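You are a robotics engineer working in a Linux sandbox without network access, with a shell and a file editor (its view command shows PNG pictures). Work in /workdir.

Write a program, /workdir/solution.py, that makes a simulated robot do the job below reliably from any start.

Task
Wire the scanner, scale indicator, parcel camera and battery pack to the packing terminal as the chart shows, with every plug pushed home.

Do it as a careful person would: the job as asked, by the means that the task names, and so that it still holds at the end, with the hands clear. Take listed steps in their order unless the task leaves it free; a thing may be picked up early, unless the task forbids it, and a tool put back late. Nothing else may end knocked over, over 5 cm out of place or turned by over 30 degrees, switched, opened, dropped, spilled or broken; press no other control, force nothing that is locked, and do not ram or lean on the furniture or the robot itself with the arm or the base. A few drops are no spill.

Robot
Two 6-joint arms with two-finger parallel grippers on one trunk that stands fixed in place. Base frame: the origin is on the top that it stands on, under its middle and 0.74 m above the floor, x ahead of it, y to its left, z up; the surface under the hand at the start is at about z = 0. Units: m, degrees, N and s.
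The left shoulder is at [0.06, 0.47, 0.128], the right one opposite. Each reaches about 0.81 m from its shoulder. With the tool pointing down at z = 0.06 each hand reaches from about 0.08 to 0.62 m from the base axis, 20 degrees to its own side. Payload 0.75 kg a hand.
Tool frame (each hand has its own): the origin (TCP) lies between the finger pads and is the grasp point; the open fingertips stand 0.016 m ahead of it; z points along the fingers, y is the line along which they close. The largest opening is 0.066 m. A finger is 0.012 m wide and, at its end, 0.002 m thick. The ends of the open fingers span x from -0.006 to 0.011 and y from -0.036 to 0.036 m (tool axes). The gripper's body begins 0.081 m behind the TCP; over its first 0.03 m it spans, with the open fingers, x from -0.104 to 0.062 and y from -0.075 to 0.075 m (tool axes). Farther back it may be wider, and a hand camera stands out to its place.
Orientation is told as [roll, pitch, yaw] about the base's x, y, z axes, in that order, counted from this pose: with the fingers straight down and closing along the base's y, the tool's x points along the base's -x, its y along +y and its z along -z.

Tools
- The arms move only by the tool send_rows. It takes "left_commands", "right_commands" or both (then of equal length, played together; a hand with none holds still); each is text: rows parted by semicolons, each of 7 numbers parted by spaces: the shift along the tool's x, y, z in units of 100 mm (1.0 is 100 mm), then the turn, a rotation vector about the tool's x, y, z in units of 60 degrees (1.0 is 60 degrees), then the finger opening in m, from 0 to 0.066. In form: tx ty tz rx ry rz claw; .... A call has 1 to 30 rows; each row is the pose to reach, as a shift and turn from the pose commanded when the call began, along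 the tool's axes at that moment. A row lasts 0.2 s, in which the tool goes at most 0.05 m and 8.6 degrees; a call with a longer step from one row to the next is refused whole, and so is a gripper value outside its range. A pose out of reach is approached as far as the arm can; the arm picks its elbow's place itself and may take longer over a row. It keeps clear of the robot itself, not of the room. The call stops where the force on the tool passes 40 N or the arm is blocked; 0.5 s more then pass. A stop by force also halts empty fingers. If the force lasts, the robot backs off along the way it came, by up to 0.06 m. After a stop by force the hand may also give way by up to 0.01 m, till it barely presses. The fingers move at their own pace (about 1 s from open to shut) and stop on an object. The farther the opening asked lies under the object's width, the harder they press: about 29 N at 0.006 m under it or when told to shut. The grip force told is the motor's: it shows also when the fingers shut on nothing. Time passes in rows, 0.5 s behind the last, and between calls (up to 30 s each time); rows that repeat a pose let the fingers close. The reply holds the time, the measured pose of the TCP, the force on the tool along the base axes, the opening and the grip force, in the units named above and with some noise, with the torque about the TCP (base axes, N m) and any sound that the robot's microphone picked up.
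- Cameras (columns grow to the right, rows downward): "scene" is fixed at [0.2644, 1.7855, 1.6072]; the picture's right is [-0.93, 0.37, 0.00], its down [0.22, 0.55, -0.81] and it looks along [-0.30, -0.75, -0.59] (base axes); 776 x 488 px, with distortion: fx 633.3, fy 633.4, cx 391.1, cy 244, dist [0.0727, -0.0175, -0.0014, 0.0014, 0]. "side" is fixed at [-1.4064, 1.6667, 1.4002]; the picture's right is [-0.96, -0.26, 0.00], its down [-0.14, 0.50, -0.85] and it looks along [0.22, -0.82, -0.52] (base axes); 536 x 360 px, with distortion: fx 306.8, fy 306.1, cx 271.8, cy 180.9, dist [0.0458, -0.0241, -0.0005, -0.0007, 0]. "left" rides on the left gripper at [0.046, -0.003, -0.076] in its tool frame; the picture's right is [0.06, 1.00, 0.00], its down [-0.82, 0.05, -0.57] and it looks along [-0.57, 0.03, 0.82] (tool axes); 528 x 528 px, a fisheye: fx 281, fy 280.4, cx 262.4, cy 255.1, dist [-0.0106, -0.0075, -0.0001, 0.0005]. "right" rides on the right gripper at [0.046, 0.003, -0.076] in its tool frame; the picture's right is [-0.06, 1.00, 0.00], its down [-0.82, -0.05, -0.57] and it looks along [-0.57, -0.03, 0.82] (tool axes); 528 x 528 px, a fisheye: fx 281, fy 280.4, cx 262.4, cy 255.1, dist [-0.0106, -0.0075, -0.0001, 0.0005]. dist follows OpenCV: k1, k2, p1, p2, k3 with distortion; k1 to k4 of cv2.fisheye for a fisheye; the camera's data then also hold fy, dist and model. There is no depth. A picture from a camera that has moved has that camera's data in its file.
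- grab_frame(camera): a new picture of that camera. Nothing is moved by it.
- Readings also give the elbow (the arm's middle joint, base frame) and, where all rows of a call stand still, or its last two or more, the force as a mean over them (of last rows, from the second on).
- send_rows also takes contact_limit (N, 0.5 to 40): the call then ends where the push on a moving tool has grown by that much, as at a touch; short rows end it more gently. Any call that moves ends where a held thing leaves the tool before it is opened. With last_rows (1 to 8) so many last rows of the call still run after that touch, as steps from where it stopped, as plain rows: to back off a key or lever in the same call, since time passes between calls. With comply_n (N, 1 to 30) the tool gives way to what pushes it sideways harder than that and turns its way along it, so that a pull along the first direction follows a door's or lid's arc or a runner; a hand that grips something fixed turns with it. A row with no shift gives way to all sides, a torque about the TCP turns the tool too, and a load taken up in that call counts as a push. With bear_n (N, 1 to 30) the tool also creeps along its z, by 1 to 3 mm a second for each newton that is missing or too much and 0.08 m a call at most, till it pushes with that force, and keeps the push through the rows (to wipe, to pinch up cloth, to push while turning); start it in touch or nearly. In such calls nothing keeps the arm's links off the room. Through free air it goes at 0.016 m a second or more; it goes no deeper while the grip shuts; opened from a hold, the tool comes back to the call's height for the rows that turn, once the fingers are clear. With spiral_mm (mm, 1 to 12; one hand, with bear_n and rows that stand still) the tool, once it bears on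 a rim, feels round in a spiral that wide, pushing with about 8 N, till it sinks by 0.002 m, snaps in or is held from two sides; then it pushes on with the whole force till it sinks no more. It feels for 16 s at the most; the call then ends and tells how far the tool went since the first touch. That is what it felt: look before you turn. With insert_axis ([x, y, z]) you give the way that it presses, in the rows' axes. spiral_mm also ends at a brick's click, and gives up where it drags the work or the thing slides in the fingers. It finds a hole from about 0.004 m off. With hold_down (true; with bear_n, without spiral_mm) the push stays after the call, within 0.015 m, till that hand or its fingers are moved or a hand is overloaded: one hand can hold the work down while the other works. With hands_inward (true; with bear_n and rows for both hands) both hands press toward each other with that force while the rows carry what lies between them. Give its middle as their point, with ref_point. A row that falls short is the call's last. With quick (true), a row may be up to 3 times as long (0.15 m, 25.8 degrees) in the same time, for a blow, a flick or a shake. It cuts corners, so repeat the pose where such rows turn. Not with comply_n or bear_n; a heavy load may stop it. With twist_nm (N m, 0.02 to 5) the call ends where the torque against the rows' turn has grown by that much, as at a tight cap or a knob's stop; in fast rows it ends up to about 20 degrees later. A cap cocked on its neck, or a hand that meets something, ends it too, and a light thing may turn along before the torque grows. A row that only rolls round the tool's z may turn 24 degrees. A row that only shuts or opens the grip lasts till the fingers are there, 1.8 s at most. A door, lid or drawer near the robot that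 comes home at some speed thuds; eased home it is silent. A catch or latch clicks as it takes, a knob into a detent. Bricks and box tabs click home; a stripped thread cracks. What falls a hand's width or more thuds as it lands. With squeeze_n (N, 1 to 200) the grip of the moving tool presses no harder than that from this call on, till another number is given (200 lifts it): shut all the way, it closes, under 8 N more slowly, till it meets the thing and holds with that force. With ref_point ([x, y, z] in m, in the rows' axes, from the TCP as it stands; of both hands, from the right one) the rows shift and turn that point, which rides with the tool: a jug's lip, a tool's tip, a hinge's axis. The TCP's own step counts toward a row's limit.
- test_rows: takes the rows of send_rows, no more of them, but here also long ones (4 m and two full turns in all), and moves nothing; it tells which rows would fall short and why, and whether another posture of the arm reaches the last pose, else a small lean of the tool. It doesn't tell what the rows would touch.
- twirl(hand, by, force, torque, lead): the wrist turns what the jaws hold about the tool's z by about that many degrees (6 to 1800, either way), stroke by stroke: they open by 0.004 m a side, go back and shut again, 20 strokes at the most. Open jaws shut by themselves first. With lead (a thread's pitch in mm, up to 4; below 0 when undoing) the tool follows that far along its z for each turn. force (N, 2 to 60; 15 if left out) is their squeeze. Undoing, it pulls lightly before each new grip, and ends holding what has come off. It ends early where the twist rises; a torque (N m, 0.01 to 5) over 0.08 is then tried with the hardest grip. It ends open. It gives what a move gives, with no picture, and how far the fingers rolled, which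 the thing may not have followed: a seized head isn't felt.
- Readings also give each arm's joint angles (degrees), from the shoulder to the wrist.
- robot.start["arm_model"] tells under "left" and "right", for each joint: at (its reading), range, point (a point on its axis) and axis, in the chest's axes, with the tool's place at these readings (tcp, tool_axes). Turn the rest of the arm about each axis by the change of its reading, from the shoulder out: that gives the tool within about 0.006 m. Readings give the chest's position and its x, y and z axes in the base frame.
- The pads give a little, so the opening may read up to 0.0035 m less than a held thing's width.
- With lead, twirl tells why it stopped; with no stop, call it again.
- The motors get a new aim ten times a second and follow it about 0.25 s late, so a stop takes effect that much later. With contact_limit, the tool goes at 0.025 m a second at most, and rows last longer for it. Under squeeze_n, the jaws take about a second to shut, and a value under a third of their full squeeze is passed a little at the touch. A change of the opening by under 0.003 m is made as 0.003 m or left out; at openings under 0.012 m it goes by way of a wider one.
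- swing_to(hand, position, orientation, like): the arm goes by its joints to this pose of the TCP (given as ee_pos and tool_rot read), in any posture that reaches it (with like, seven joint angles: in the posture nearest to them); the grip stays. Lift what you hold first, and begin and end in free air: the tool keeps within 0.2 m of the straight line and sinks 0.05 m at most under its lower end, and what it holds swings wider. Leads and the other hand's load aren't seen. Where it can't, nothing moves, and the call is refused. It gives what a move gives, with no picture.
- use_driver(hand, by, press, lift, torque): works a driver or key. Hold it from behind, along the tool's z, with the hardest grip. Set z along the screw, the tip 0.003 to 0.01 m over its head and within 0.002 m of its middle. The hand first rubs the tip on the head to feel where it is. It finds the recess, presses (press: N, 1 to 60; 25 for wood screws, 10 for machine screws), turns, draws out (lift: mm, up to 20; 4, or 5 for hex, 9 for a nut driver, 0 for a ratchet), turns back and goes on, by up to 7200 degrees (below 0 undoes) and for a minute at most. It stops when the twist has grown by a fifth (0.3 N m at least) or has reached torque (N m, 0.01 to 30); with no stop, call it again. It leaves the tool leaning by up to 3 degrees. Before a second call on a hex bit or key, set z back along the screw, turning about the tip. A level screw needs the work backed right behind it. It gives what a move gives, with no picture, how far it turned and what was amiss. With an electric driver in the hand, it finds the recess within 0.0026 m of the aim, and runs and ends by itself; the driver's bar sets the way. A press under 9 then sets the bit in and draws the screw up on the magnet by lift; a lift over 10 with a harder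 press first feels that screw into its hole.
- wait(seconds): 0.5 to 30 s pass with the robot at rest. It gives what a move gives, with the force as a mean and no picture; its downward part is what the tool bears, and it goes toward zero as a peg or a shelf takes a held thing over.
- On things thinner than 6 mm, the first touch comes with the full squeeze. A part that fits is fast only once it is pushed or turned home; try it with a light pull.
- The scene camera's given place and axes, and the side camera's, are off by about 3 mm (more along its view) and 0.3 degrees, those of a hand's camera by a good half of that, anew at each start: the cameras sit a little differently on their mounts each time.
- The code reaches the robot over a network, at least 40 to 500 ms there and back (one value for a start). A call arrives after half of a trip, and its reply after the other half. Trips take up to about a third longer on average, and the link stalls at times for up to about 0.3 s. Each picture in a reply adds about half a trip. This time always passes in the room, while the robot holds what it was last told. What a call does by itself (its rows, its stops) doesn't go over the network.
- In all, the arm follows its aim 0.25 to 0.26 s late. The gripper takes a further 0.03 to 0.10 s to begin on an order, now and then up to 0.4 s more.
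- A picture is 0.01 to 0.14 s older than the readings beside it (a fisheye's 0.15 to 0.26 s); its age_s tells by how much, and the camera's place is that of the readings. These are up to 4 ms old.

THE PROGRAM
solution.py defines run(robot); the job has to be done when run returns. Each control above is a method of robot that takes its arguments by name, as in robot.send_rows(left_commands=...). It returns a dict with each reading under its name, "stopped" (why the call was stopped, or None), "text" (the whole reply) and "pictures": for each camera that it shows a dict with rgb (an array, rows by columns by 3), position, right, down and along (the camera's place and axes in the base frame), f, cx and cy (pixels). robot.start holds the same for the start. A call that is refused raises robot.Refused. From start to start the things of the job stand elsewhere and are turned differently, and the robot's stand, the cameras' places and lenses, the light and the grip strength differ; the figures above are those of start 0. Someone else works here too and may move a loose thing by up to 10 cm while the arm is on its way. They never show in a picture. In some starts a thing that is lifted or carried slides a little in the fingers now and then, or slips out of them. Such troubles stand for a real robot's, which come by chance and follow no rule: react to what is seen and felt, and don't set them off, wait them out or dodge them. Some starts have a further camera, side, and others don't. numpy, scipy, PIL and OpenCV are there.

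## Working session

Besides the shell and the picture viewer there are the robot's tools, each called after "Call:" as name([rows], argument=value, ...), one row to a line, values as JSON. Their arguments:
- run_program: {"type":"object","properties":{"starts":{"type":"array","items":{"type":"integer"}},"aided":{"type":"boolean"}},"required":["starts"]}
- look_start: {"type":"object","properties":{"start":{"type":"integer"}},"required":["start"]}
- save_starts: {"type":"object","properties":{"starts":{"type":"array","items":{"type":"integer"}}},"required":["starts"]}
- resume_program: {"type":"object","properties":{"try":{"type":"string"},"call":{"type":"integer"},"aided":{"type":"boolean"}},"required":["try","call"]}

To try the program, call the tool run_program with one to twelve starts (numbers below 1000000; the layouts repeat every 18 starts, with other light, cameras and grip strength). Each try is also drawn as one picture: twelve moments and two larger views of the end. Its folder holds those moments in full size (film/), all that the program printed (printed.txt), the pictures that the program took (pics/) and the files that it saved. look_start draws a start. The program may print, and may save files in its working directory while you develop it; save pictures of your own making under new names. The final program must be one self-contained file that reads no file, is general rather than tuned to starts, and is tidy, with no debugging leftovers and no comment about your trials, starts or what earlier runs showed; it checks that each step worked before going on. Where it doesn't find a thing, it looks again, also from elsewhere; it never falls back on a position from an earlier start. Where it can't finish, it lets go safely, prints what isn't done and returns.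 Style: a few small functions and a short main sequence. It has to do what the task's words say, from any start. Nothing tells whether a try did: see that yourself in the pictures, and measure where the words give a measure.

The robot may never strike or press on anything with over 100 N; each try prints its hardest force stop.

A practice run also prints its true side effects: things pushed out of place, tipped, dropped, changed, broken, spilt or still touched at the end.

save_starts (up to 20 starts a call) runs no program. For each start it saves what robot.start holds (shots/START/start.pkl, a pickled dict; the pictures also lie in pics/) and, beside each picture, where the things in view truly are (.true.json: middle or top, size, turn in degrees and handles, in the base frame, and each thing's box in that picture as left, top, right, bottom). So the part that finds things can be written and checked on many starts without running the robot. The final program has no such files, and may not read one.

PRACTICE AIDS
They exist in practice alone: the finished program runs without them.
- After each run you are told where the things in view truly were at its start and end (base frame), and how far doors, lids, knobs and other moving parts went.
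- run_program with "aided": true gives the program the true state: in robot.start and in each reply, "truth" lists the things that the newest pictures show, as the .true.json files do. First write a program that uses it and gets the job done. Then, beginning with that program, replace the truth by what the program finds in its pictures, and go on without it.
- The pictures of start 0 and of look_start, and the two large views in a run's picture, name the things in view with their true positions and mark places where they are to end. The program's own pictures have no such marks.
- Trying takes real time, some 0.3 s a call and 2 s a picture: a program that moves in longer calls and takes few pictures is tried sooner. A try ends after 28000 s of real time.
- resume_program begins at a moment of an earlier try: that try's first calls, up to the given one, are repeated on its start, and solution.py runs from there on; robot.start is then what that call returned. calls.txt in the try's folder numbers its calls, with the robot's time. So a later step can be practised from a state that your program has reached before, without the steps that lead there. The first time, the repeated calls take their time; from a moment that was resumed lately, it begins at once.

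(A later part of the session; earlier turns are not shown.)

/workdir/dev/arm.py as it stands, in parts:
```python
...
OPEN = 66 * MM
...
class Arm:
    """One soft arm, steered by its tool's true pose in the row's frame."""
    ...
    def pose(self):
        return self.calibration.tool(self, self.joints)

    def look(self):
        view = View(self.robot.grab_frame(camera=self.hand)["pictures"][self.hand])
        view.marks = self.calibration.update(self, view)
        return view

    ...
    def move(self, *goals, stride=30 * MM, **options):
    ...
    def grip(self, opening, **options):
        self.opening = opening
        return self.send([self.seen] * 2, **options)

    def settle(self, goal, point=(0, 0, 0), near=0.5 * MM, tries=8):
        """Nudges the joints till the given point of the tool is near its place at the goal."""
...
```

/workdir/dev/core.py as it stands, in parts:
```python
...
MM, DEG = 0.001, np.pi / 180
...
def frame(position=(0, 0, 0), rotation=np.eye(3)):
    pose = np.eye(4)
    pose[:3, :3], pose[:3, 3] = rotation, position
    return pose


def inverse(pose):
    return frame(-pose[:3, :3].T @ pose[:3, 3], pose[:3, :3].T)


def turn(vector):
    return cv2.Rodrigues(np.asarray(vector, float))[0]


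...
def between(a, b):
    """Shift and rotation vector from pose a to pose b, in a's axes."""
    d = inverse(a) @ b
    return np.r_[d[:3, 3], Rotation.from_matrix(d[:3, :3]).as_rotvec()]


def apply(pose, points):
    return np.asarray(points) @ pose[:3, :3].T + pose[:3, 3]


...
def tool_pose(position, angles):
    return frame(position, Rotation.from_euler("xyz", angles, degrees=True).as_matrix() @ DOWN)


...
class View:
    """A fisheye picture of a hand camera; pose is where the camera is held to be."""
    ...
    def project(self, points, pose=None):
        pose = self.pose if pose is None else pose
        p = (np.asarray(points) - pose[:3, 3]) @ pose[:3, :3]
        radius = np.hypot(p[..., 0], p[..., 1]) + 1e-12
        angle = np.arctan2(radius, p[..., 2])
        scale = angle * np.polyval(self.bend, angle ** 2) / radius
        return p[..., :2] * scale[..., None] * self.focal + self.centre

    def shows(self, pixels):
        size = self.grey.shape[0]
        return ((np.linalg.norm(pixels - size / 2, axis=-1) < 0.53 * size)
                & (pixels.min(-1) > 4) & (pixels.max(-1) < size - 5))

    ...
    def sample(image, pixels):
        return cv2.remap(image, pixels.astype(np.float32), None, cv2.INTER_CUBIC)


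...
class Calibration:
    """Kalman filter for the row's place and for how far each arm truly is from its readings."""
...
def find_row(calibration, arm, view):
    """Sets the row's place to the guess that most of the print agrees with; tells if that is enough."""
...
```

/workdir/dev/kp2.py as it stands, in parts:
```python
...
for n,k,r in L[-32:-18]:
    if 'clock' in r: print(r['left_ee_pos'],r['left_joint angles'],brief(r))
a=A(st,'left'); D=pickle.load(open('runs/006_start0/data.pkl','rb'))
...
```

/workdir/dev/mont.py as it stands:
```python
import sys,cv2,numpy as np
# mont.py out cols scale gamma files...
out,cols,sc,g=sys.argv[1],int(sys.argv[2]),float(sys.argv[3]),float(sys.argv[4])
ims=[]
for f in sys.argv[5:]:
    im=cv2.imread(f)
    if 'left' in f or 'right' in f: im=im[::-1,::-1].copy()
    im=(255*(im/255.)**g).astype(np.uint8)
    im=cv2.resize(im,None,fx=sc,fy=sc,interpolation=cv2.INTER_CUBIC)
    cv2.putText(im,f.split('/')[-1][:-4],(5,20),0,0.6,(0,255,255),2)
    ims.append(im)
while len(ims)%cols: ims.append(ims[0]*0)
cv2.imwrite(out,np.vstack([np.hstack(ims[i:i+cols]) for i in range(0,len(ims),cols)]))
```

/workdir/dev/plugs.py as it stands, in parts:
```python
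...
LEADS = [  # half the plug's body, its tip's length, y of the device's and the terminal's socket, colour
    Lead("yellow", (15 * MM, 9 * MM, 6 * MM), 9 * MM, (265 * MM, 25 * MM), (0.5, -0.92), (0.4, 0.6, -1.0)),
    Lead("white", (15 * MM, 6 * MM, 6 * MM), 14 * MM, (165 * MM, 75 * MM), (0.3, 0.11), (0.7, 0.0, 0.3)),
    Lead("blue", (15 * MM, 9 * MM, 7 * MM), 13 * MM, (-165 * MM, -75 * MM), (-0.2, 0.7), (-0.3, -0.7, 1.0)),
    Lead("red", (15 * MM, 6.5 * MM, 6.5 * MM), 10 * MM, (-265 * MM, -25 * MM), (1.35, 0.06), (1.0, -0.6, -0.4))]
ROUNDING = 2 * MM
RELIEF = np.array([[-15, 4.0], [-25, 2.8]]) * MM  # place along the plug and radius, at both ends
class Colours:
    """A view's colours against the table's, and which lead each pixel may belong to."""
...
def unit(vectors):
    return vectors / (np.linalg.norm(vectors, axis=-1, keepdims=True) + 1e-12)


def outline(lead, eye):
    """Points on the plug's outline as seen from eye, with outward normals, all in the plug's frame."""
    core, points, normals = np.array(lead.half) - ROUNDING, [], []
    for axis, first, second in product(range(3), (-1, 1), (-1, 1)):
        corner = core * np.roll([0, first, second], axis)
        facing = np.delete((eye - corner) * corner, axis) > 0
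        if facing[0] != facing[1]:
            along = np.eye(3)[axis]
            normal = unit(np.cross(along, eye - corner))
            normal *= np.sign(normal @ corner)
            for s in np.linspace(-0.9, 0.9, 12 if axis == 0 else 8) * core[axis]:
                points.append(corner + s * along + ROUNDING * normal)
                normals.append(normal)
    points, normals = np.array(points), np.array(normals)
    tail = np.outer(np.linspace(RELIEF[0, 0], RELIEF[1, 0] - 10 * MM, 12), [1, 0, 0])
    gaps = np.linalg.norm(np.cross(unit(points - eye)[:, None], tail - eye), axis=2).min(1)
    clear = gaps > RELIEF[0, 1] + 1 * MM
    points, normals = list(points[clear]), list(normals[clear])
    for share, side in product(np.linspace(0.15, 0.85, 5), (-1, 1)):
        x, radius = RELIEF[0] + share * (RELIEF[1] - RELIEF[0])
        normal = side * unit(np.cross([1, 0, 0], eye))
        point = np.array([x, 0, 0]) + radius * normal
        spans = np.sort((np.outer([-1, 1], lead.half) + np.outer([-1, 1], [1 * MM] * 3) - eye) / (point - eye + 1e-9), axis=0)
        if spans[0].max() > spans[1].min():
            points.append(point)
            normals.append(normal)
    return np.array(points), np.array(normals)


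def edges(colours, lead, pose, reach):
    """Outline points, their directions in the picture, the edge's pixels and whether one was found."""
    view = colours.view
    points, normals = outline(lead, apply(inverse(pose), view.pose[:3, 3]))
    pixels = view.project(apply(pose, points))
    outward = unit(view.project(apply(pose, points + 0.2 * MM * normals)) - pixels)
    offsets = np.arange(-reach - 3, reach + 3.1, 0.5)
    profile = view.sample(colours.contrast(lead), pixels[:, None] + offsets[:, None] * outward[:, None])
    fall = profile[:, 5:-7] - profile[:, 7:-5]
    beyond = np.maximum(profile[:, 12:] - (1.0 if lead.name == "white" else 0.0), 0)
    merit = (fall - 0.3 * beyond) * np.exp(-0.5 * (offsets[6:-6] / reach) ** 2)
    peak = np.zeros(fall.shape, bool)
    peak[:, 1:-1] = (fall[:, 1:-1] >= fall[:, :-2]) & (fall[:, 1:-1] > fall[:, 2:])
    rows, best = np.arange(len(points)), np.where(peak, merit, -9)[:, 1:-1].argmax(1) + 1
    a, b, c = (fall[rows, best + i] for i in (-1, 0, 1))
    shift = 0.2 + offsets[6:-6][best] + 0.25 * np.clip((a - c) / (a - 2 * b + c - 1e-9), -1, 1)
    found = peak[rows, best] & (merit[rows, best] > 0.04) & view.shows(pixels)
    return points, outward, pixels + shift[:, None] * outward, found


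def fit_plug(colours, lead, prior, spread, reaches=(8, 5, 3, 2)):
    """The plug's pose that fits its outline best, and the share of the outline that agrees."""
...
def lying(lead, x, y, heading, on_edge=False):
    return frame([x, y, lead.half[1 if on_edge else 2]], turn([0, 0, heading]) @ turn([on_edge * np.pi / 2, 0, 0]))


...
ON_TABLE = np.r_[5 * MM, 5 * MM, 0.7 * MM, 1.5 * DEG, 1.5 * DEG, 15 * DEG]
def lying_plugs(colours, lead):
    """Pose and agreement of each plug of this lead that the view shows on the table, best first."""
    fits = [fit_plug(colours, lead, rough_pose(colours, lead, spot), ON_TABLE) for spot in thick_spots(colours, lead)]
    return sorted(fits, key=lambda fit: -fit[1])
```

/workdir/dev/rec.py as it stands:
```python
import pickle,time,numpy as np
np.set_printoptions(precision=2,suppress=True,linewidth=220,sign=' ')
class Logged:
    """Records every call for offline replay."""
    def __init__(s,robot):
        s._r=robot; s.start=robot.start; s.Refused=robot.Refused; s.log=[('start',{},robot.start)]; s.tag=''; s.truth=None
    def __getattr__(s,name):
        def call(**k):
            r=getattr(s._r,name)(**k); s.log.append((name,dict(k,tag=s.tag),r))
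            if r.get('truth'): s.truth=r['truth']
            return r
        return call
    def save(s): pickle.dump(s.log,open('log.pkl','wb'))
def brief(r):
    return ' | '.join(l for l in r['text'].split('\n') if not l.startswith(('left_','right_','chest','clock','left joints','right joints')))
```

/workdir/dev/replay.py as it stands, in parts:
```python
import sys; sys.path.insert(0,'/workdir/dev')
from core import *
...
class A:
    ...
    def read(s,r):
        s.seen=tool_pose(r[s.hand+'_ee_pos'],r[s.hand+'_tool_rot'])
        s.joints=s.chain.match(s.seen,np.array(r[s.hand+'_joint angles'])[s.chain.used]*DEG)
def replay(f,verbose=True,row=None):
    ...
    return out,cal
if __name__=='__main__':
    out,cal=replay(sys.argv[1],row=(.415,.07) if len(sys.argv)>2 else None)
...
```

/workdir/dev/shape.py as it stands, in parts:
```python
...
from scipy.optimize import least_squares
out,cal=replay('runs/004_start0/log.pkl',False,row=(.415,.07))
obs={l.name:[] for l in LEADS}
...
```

```bash
cd /workdir; python - <<'E'
s=open('dev/plugs.py').read()
a=s.index('def outline('); b=s.index('def edges(')
s=s[:a]+'''def outline(lead, eye):
    """Points on the plug's outline as seen from eye, with outward normals, all in the plug's frame."""
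    core, centres, normals = np.array(lead.half) - ROUNDING, [], []
    for axis, first, second in product(range(3), (-1, 1), (-1, 1)):
        middle, along = core * np.roll([0, first, second], axis), np.eye(3)[axis]
        facing = np.delete((eye - middle) * middle, axis) > 0
        if facing[0] != facing[1]:
            normal = unit(np.cross(along, eye - middle))
            for share in np.linspace(-0.9, 0.9, 11 if axis == 0 else 7):
                centres.append(middle + share * core * along)
                normals.append(normal * np.sign(normal @ middle))
    for angle in np.arange(10, 360, 20) * DEG:
        normal = turn(unit(eye) * angle) @ unit(np.cross(eye, [1, 0, 0]))
        centres.append(core * np.sign(normal))
        normals.append(unit(normal - unit(eye - centres[-1]) * (normal @ unit(eye - centres[-1]))))
    normals = np.array(normals)
    points = centres + ROUNDING * normals
    places = np.linspace(*RELIEF[:, 0], 8)
    tail, radii = np.outer(places, [1, 0, 0]), np.interp(-places, -RELIEF[:, 0], RELIEF[:, 1])[:, None]
    clear = np.all(np.linalg.norm(np.cross(unit(points - eye), (tail - eye)[:, None]), axis=2) > radii + 0.6 * MM, axis=0)
    sides = np.repeat(np.outer([-1, 1], unit(np.cross([1, 0, 0], eye))), 6, axis=0)
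    flanks = np.tile(tail[1:-1], (2, 1)) + np.tile(radii[1:-1], (2, 1)) * sides
    spans = np.sort((np.outer([-1, 1], np.add(lead.half, 0.6 * MM))[:, None] - eye) / (flanks - eye + 1e-9), axis=0)
    free = spans[0].max(1) > spans[1].min(1)
    return np.vstack([points[clear], flanks[free]]), np.vstack([normals[clear], sides[free]])


'''+s[b:]
s=s.replace('(0.7, 0.0, 0.3)','(1.0, -0.3, 0.0)').replace('(1.0 if lead.name == "white" else 0.0)','sum(lead.contrast)')
open('dev/plugs.py','w').write(s)
E
cat > dev/theld.py <<'E'
import sys; sys.path.insert(0,'/workdir/dev')
from replay import *
from plugs import *
def draw(v,c,lead,pose,sc=4,half=65):
    u0=np.int32(v.project(apply(pose,[-.004,0,0]))); im=np.uint8(255*(v.rgb[...,::-1]/255)**.8)
    im=cv2.copyMakeBorder(im,half,half,half,half,0)[u0[1]:u0[1]+2*half,u0[0]:u0[0]+2*half]; im=cv2.resize(im,None,fx=sc,fy=sc,interpolation=cv2.INTER_CUBIC)
    pts,outw,pix,found=edges(c,lead,pose,2)
    for U,col in ((v.project(apply(pose,np.vstack([pts,[[lead.half[0]+lead.tip,0,0]]]))),(0,255,0)),(pix[found],(255,0,255))):
        for u in U: cv2.circle(im,tuple(np.int32((u-u0+half+.5)*sc*16-8)),20,col,-1,cv2.LINE_AA,4)
    return im[::-1,::-1]
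if __name__=='__main__':
  ims=[]
  for f in sys.argv[1:]:
    L=pickle.load(open(f,'rb')); out,cal=replay(f,False)
    for i,tag,h,v,row,truth in out:
        last=[r for n,k,r in L[:i] if 'clock' in r][-1]
        if last[h+'_finger_force']<5: continue
        t=min([t for t in truth if 'plug' in t['name']],key=lambda t:np.linalg.norm(np.subtract(t['centre'],last[h+'_ee_pos'])))
        lead=[l for l in LEADS if t['name'].startswith(l.name)][0]; c=Colours(v)
        a=A(L[0][2],h); grasp=tool_pose([-3*MM,0,19.5*MM-lead.half[2]],[0,-30,0])
        prior=v.pose@inverse(a.mount)@inverse(grasp)
        p,q=fit_plug(c,lead,prior,np.r_[3*MM,2*MM,3*MM,.5*DEG,8*DEG,.5*DEG],(10,6,4,3,2))
        ang=Rotation.from_matrix(p[:3,:3]).as_euler('xyz',degrees=True)
        tp=apply(p,[(lead.tip-.01)/2,0,0])
        print(i,lead.name,round(q,2),between(prior,p)/np.r_[[MM]*3,[DEG]*3],'pitch',round(ang[1],1),90-t['tilt'],'pos',tp/MM,np.array(t['centre'])/MM)
        ims.append(draw(v,c,lead,p,3))
  while len(ims)%4: ims.append(ims[0]*0)
  cv2.imwrite('view/p2.png',np.vstack([np.hstack(ims[i:i+4]) for i in range(0,min(len(ims),16),4)]))
E
python dev/theld.py runs/005_start0/log.pkl
```

```text
True [ 0.41  0.06 -0.02] 1.4955949783325195
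13 white 1.0 [-0.5  -2.59  0.94 -0.17  0.84 -0.06] pitch 0.6 0 pos [-92.66 137.12   7.46] [ 331.  207.    6.]
15 white 0.92 [-0.32 -2.6   0.82 -0.12  0.56 -0.13] pitch 1.5 1 pos [-104.93  139.16   44.66] [ 318.  210.   44.]
17 white 0.95 [-0.18 -2.62  0.74 -0.17  0.52 -0.36] pitch 0.1 -1 pos [-55.77 165.72  33.79] [ 368.  236.   33.]
19 white 0.98 [-0.13 -2.55  0.63 -0.16  0.14 -0.14] pitch 2.3 2 pos [-31.27 165.55  30.72] [ 392.  236.   30.]
21 white 1.0 [-0.24 -2.54  0.76 -0.14  0.56 -0.07] pitch 3.1 3 pos [-29.52 164.82  31.99] [ 394.  235.   31.]
23 white 0.97 [-0.63 -2.51  1.02 -0.19 -4.45  0.51] pitch 1.8 1 pos [-13.32 164.6   32.97] [ 410.  235.   32.]
40 yellow 0.97 [-1.15 -2.58  0.27  0.11  0.6  -0.02] pitch 0.5 0 pos [-70.71 223.07   6.89] [ 352.  293.    6.]
42 yellow 0.98 [-1.02 -2.55  0.23  0.21  0.79 -0.05] pitch 1.1 0 pos [-81.82 222.89  45.8 ] [ 341.  294.   46.]
44 yellow 0.96 [-0.83 -2.52 -0.38 -0.05 -3.49 -0.1 ] pitch -4.1 -7 pos [-54.77  27.09  31.52] [ 368.   96.   30.]
46 yellow 0.97 [-0.75 -2.51 -0.77 -0.03 -6.64  0.  ] pitch -3.1 -2 pos [-29.14  25.35  31.88] [ 393.   95.   32.]
48 yellow 0.97 [-0.73 -2.51 -0.79 -0.1  -6.66  0.01] pitch -0.3 1 pos [-27.93  24.46  31.68] [ 394.   94.   31.]
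50 yellow 1.0 [ -1.21  -2.54  -0.4   -0.44 -13.61   0.78] pitch -3.5 -3 pos [-19.65  25.07  30.78] [ 403.   95.   31.]
```

View /workdir/view/p2.png

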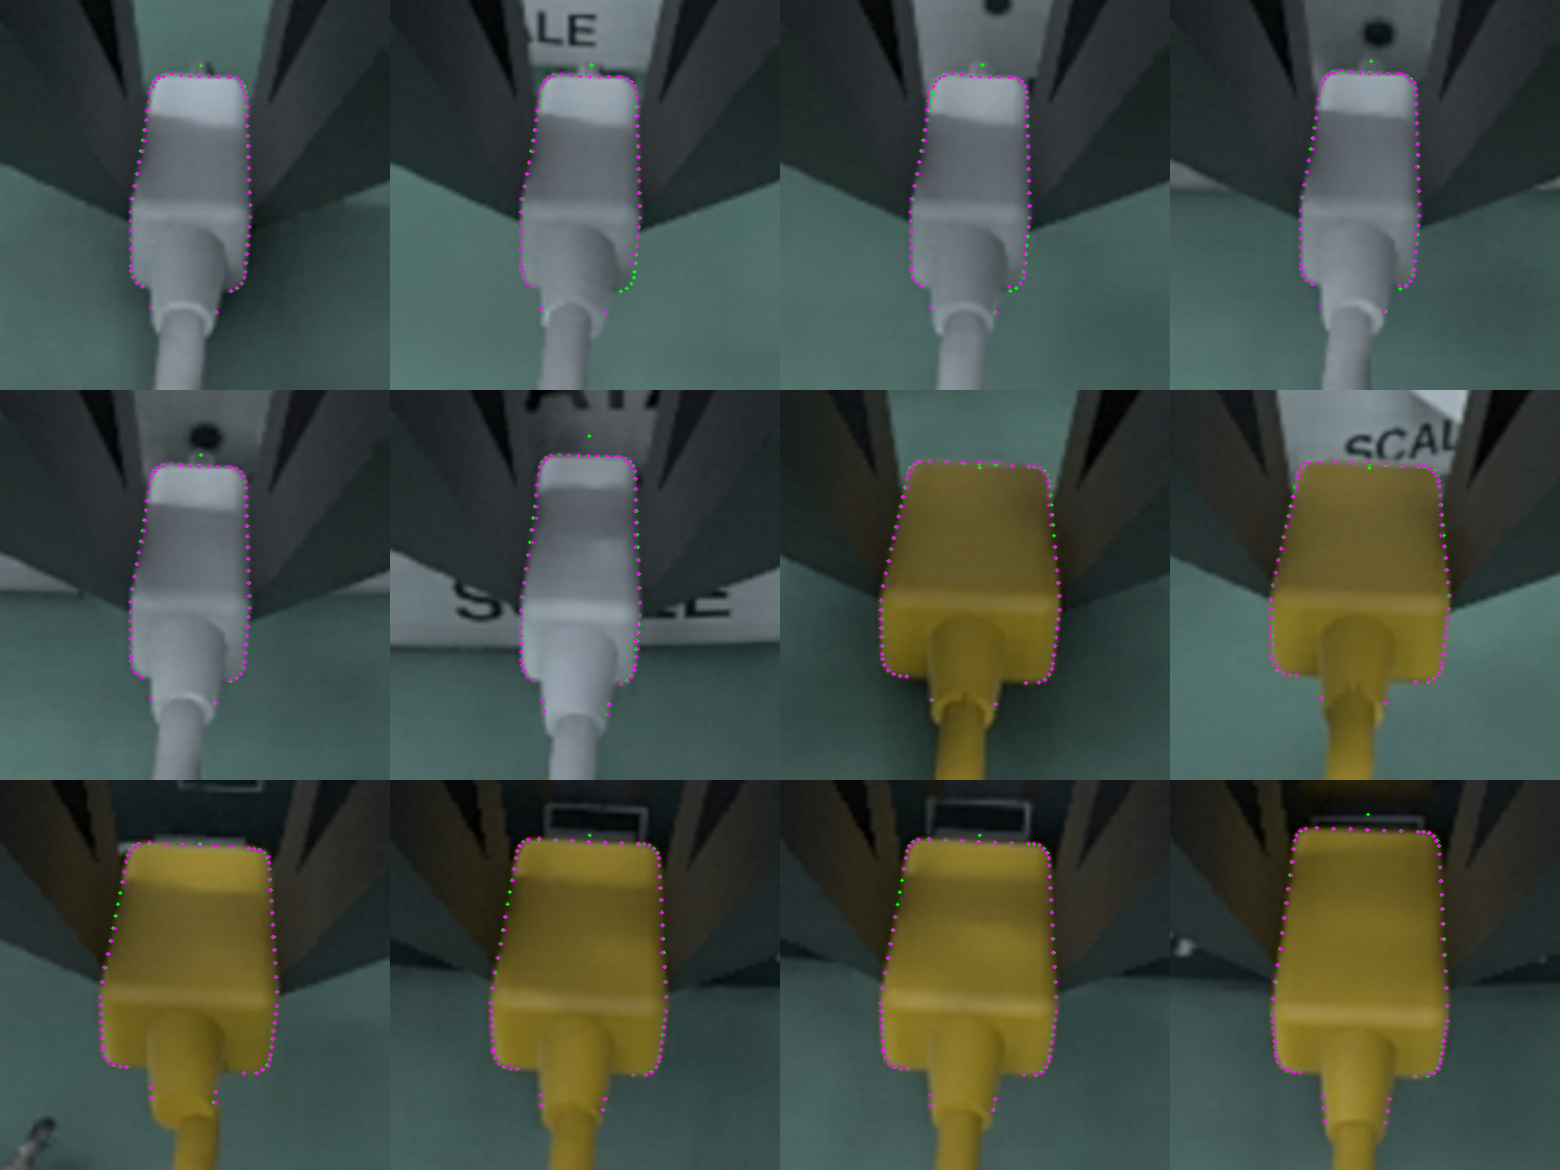

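```bash
cd /workdir; cat > solution.py <<'E'
import sys; sys.path.insert(0,'/workdir/dev')
from arm import *
from rec import *
def show(p): return f"{p[:3,3]/MM} {Rotation.from_matrix(p[:3,:3]).as_euler('xyz',degrees=True)}"
def run(robot):
    R=Logged(robot)
    try: go(R)
    finally: R.save()
def go(R):
    cal=Calibration(); L=Arm(R,'left',cal); Rt=Arm(R,'right',cal)
    Rt.read(R.swing_to(hand='right',position=[0.3,-0.33,0.25],orientation=[0,0,0]))
    L.read(R.swing_to(hand='left',position=[0.30,0.15,0.12],orientation=[0,-30,0]))
    v=View(R.grab_frame(camera='left')['pictures']['left']); print(find_row(cal,L,v),cal.state[:3])
    R.tag='head'
    for p,o in (([-.08,.2,.12],[0,-35,25]),([-.08,.33,.12],[0,-25,-35]),([-.08,.26,.14],[0,-30,0]),([-.06,.12,.13],[0,-30,55])):
        L.move(tool_pose(p,o)); L.look()
    R.tag='grip'
    L.read(R.swing_to(hand='left',position=[0.30,0.10,0.16],orientation=[0,0,0])); L.grip(.018)
    Rt.read(R.swing_to(hand='right',position=[0.30,-0.08,0.17],orientation=[0,-60,90])); R.grab_frame(camera='right')
    L.read(R.swing_to(hand='left',position=[0.30,0.12,0.16],orientation=[0,0,90])); R.grab_frame(camera='right')
    L.read(R.swing_to(hand='left',position=[0.30,0.12,0.16],orientation=[0,0,-90])); R.grab_frame(camera='right')
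    Rt.read(R.swing_to(hand='right',position=[0.3,-0.33,0.25],orientation=[0,0,0]))
    L.read(R.swing_to(hand='left',position=[0.30,0.15,0.12],orientation=[0,-30,0])); L.look()
    a=L; lead=LEADS[2]; near=-.028
    a.opening=OPEN; a.move(tool_pose([-.12,near,.09],[0,-25,-20])); v=a.look()
    pose,q=min([f for f in lying_plugs(Colours(v),lead) if f[1]>.7],key=lambda f:abs(f[0][1,3]-near)); print(show(pose),q)
    grasp=tool_pose([-3*MM,0,19.5*MM-lead.half[2]],[0,-22,0])
    def flat(p): return lying(lead,p[0,3],p[1,3],np.arctan2(p[1,0],p[0,0]))
    a.opening=2*lead.half[1]+16*MM
    g=flat(pose)@grasp; a.move(frame([0,0,.02])@g); v=a.look()
    pose,q=fit_plug(Colours(v),lead,pose,ON_TABLE); print(show(pose),q,v.marks)
    g=flat(pose)@grasp; a.move(frame([0,0,.004])@g,stride=.01); a.settle(g); a.grip(0); a.look()
    a.move(frame([0,0,.05])@g, tool_pose([-.13,.0,.15],[0,-50,-70])); a.look()
    R.tag='under'
    for p,o in (([0.29,-0.0,0.13],[0,-65,90]),([0.29,0.02,0.15],[0,-60,95])):
        Rt.read(R.swing_to(hand='right',position=p,orientation=o)); R.grab_frame(camera='right'); a.look()
    a.move(tool_pose([-.13,.0,.15],[0,-75,-70]));R.grab_frame(camera='right'); a.look()
E
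```

```text
(no output)
```

Call:
run_program(starts=[0], aided=true)

```text
start 0: the program ran to its end; ended at 54 s after 48 calls; force stops 0; side effects: blue lead a is still touched; picture: runs/007_start0/film.png
truly, at the start (base frame, m): yellow lead middle [0.276, 0.386, 0.003]; yellow plug middle [0.395, 0.37, 0.006], turned -119.0 degrees; yellow plug middle [0.353, 0.295, 0.006], turned -119.0 degrees; white lead middle [0.219, 0.161, 0.003]; white plug middle [0.33, 0.21, 0.006], turned -87.0 degrees; white plug middle [0.335, 0.124, 0.006], turned -87.0 degrees; blue lead middle [0.193, 0.053, 0.003]; blue plug middle [0.314, 0.041, 0.007], turned -116.0 degrees; blue plug middle [0.276, -0.036, 0.007], turned -116.0 degrees; red lead middle [0.211, -0.229, 0.003]; red plug middle [0.277, -0.129, 0.007], turned -55.0 degrees; red plug middle [0.327, -0.2, 0.007], turned -55.0 degrees; wiring chart middle [0.633, 0.001, 0.165], turned -88.0 degrees; short divider strip middle [0.33, -0.35, 0.033], turned -90.0 degrees; short divider strip middle [0.374, -0.35, 0.033], turned -90.0 degrees; long divider strip middle [0.286, -0.35, 0.033], turned -90.0 degrees
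truly, at the end (base frame, m): yellow lead middle [0.276, 0.386, 0.003]; yellow plug middle [0.395, 0.37, 0.006], turned -119.0 degrees; yellow plug middle [0.353, 0.295, 0.006], turned -119.0 degrees; white lead middle [0.219, 0.161, 0.003]; white plug middle [0.33, 0.21, 0.006], turned -87.0 degrees; white plug middle [0.335, 0.124, 0.006], turned -87.0 degrees; blue lead middle [0.237, 0.086, 0.031]; blue plug middle [0.295, 0.058, 0.146], turned -160.0 degrees; blue plug middle [0.28, -0.033, 0.007], turned -138.0 degrees; red lead middle [0.211, -0.229, 0.003]; red plug middle [0.277, -0.129, 0.007], turned -55.0 degrees; red plug middle [0.327, -0.2, 0.007], turned -55.0 degrees; wiring chart middle [0.633, 0.001, 0.165], turned -88.0 degrees; long divider strip middle [0.286, -0.35, 0.033], turned -90.0 degrees; short divider strip middle [0.33, -0.35, 0.033], turned -90.0 degrees; long divider strip middle [0.242, -0.35, 0.033], turned -90.0 degrees
True [ 0.41  0.06 -0.02]
[-109.62  -27.75    6.8 ] [  0.32   0.27 -26.04] 1.0
[-109.78  -27.9     6.88] [ -0.25   0.3  -26.23] 1.0 9
```

```bash
cd /workdir; ls runs/007_start0/pics/*t.png; python dev/mont.py view/p1.png 3 1.0 0.6 $(ls runs/007_start0/pics/*_right.png | tail -n +2)
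```

```text
runs/007_start0/pics/000_left.png
runs/007_start0/pics/000_right.png
runs/007_start0/pics/003_left.png
runs/007_start0/pics/006_left.png
runs/007_start0/pics/008_left.png
runs/007_start0/pics/011_left.png
runs/007_start0/pics/013_left.png
runs/007_start0/pics/018_right.png
runs/007_start0/pics/020_right.png
runs/007_start0/pics/023_right.png
runs/007_start0/pics/027_left.png
runs/007_start0/pics/029_left.png
runs/007_start0/pics/031_left.png
runs/007_start0/pics/044_left.png
runs/007_start0/pics/046_left.png
runs/007_start0/pics/049_right.png
runs/007_start0/pics/050_left.png
runs/007_start0/pics/053_right.png
runs/007_start0/pics/054_left.png
runs/007_start0/pics/056_right.png
runs/007_start0/pics/057_left.png
```

View /workdir/view/p1.png

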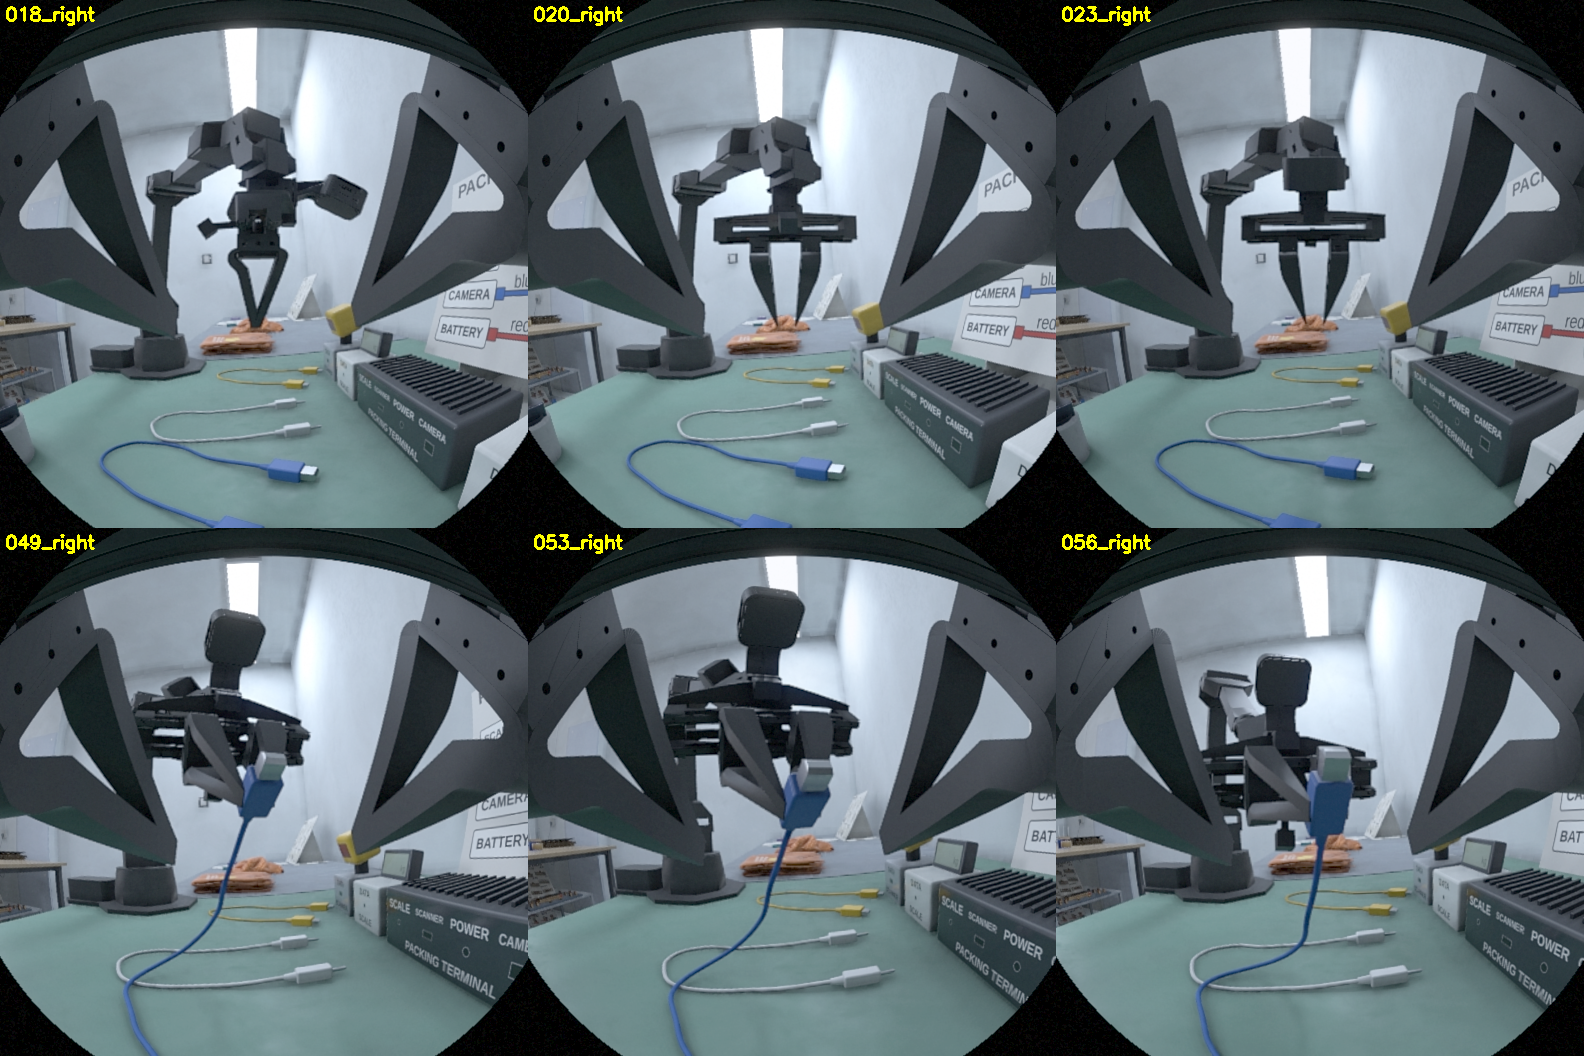

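```bash
cd /workdir; cat > dev/b2.py <<'E'
import sys; sys.path.insert(0,'/workdir/dev')
from replay import *
L=pickle.load(open('runs/007_start0/log.pkl','rb'))
ims=[]
for i,(n,k,r) in enumerate(L):
    if 'clock' in r: last=r
    if n=='grab_frame' and k['tag']=='grip' and k['camera']=='right' and len(ims)<2:
        v=View(r['pictures']['right']); T=tool_pose(last['left_ee_pos'],last['left_tool_rot'])
        u,w=np.meshgrid(np.arange(-130,130,.35),np.arange(-180,40,.35))
        P=np.dstack([u,0*u,w] if not ims else [0*u,u,w])*MM
        im=np.uint8(255*(v.sample(v.rgb,v.project(apply(T,P))).clip(0,255)[...,::-1]/255)**.5)
        for g in range(-120,130,20): x=int((g+130)/.35); im[:,x]=im[:,x]//2+np.uint8([0,100,100]); cv2.putText(im,str(g),(x-10,12),0,.35,(0,0,255))
        for g in range(-160,40,20): y=int((g+180)/.35); im[y]=im[y]//2+np.uint8([0,100,100]); cv2.putText(im,str(g),(0,y),0,.35,(0,0,255))
        ims.append(im)
top=np.hstack(ims)
out,cal=replay('runs/007_start0/log.pkl',False)
from plugs import *
g=np.mgrid[-20:80:1,220:310:1,60:150:1].transpose(1,2,3,0)*MM; occ=np.ones(g.shape[:3],bool)
o4,_=replay('runs/004_start0/log.pkl',False,row=(.415,.07)); n=0
for i,tag,h,v,row,tr in out+o4:
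    if h=='left' and tag in('head','plug'):
        c=Colours(v); pix=v.project(g.reshape(100,-1,3)); r=v.sample(c.ratio,pix).reshape(g.shape)
        empty=(r[...,2]>.8*r[...,1])&(r[...,1]>.85)&v.shows(pix).reshape(occ.shape); occ&=~empty
for z in range(0,90,4):
    a=np.argwhere(occ[:,:,z]); 
    if len(a): print(z+60,'x',a[:,0].min()-20,a[:,0].max()-20,'y',a[:,1].min()+220,a[:,1].max()+220,len(a))
cv2.imwrite('view/p1.png',top)
E
python dev/b2.py
```

```text
True [ 0.41  0.06 -0.02] 1.2557563781738281
60 x 17 69 y 248 280 1107
64 x 12 65 y 244 279 1016
68 x 8 74 y 254 280 912
72 x 11 79 y 254 283 1043
76 x 11 79 y 254 287 1436
80 x 4 79 y 239 291 2464
84 x 6 79 y 236 294 3144
88 x -2 79 y 235 296 3714
92 x -12 79 y 235 306 4166
96 x -18 79 y 235 305 4360
100 x -6 79 y 235 303 4279
104 x -7 79 y 235 300 4264
108 x -8 79 y 235 299 4256
112 x -9 79 y 235 299 4240
116 x -10 79 y 235 297 4241
120 x -13 79 y 235 296 4118
124 x -6 79 y 236 295 3808
128 x 10 78 y 237 294 2869
132 x 27 64 y 237 293 1691
136 x 44 46 y 244 281 26
```

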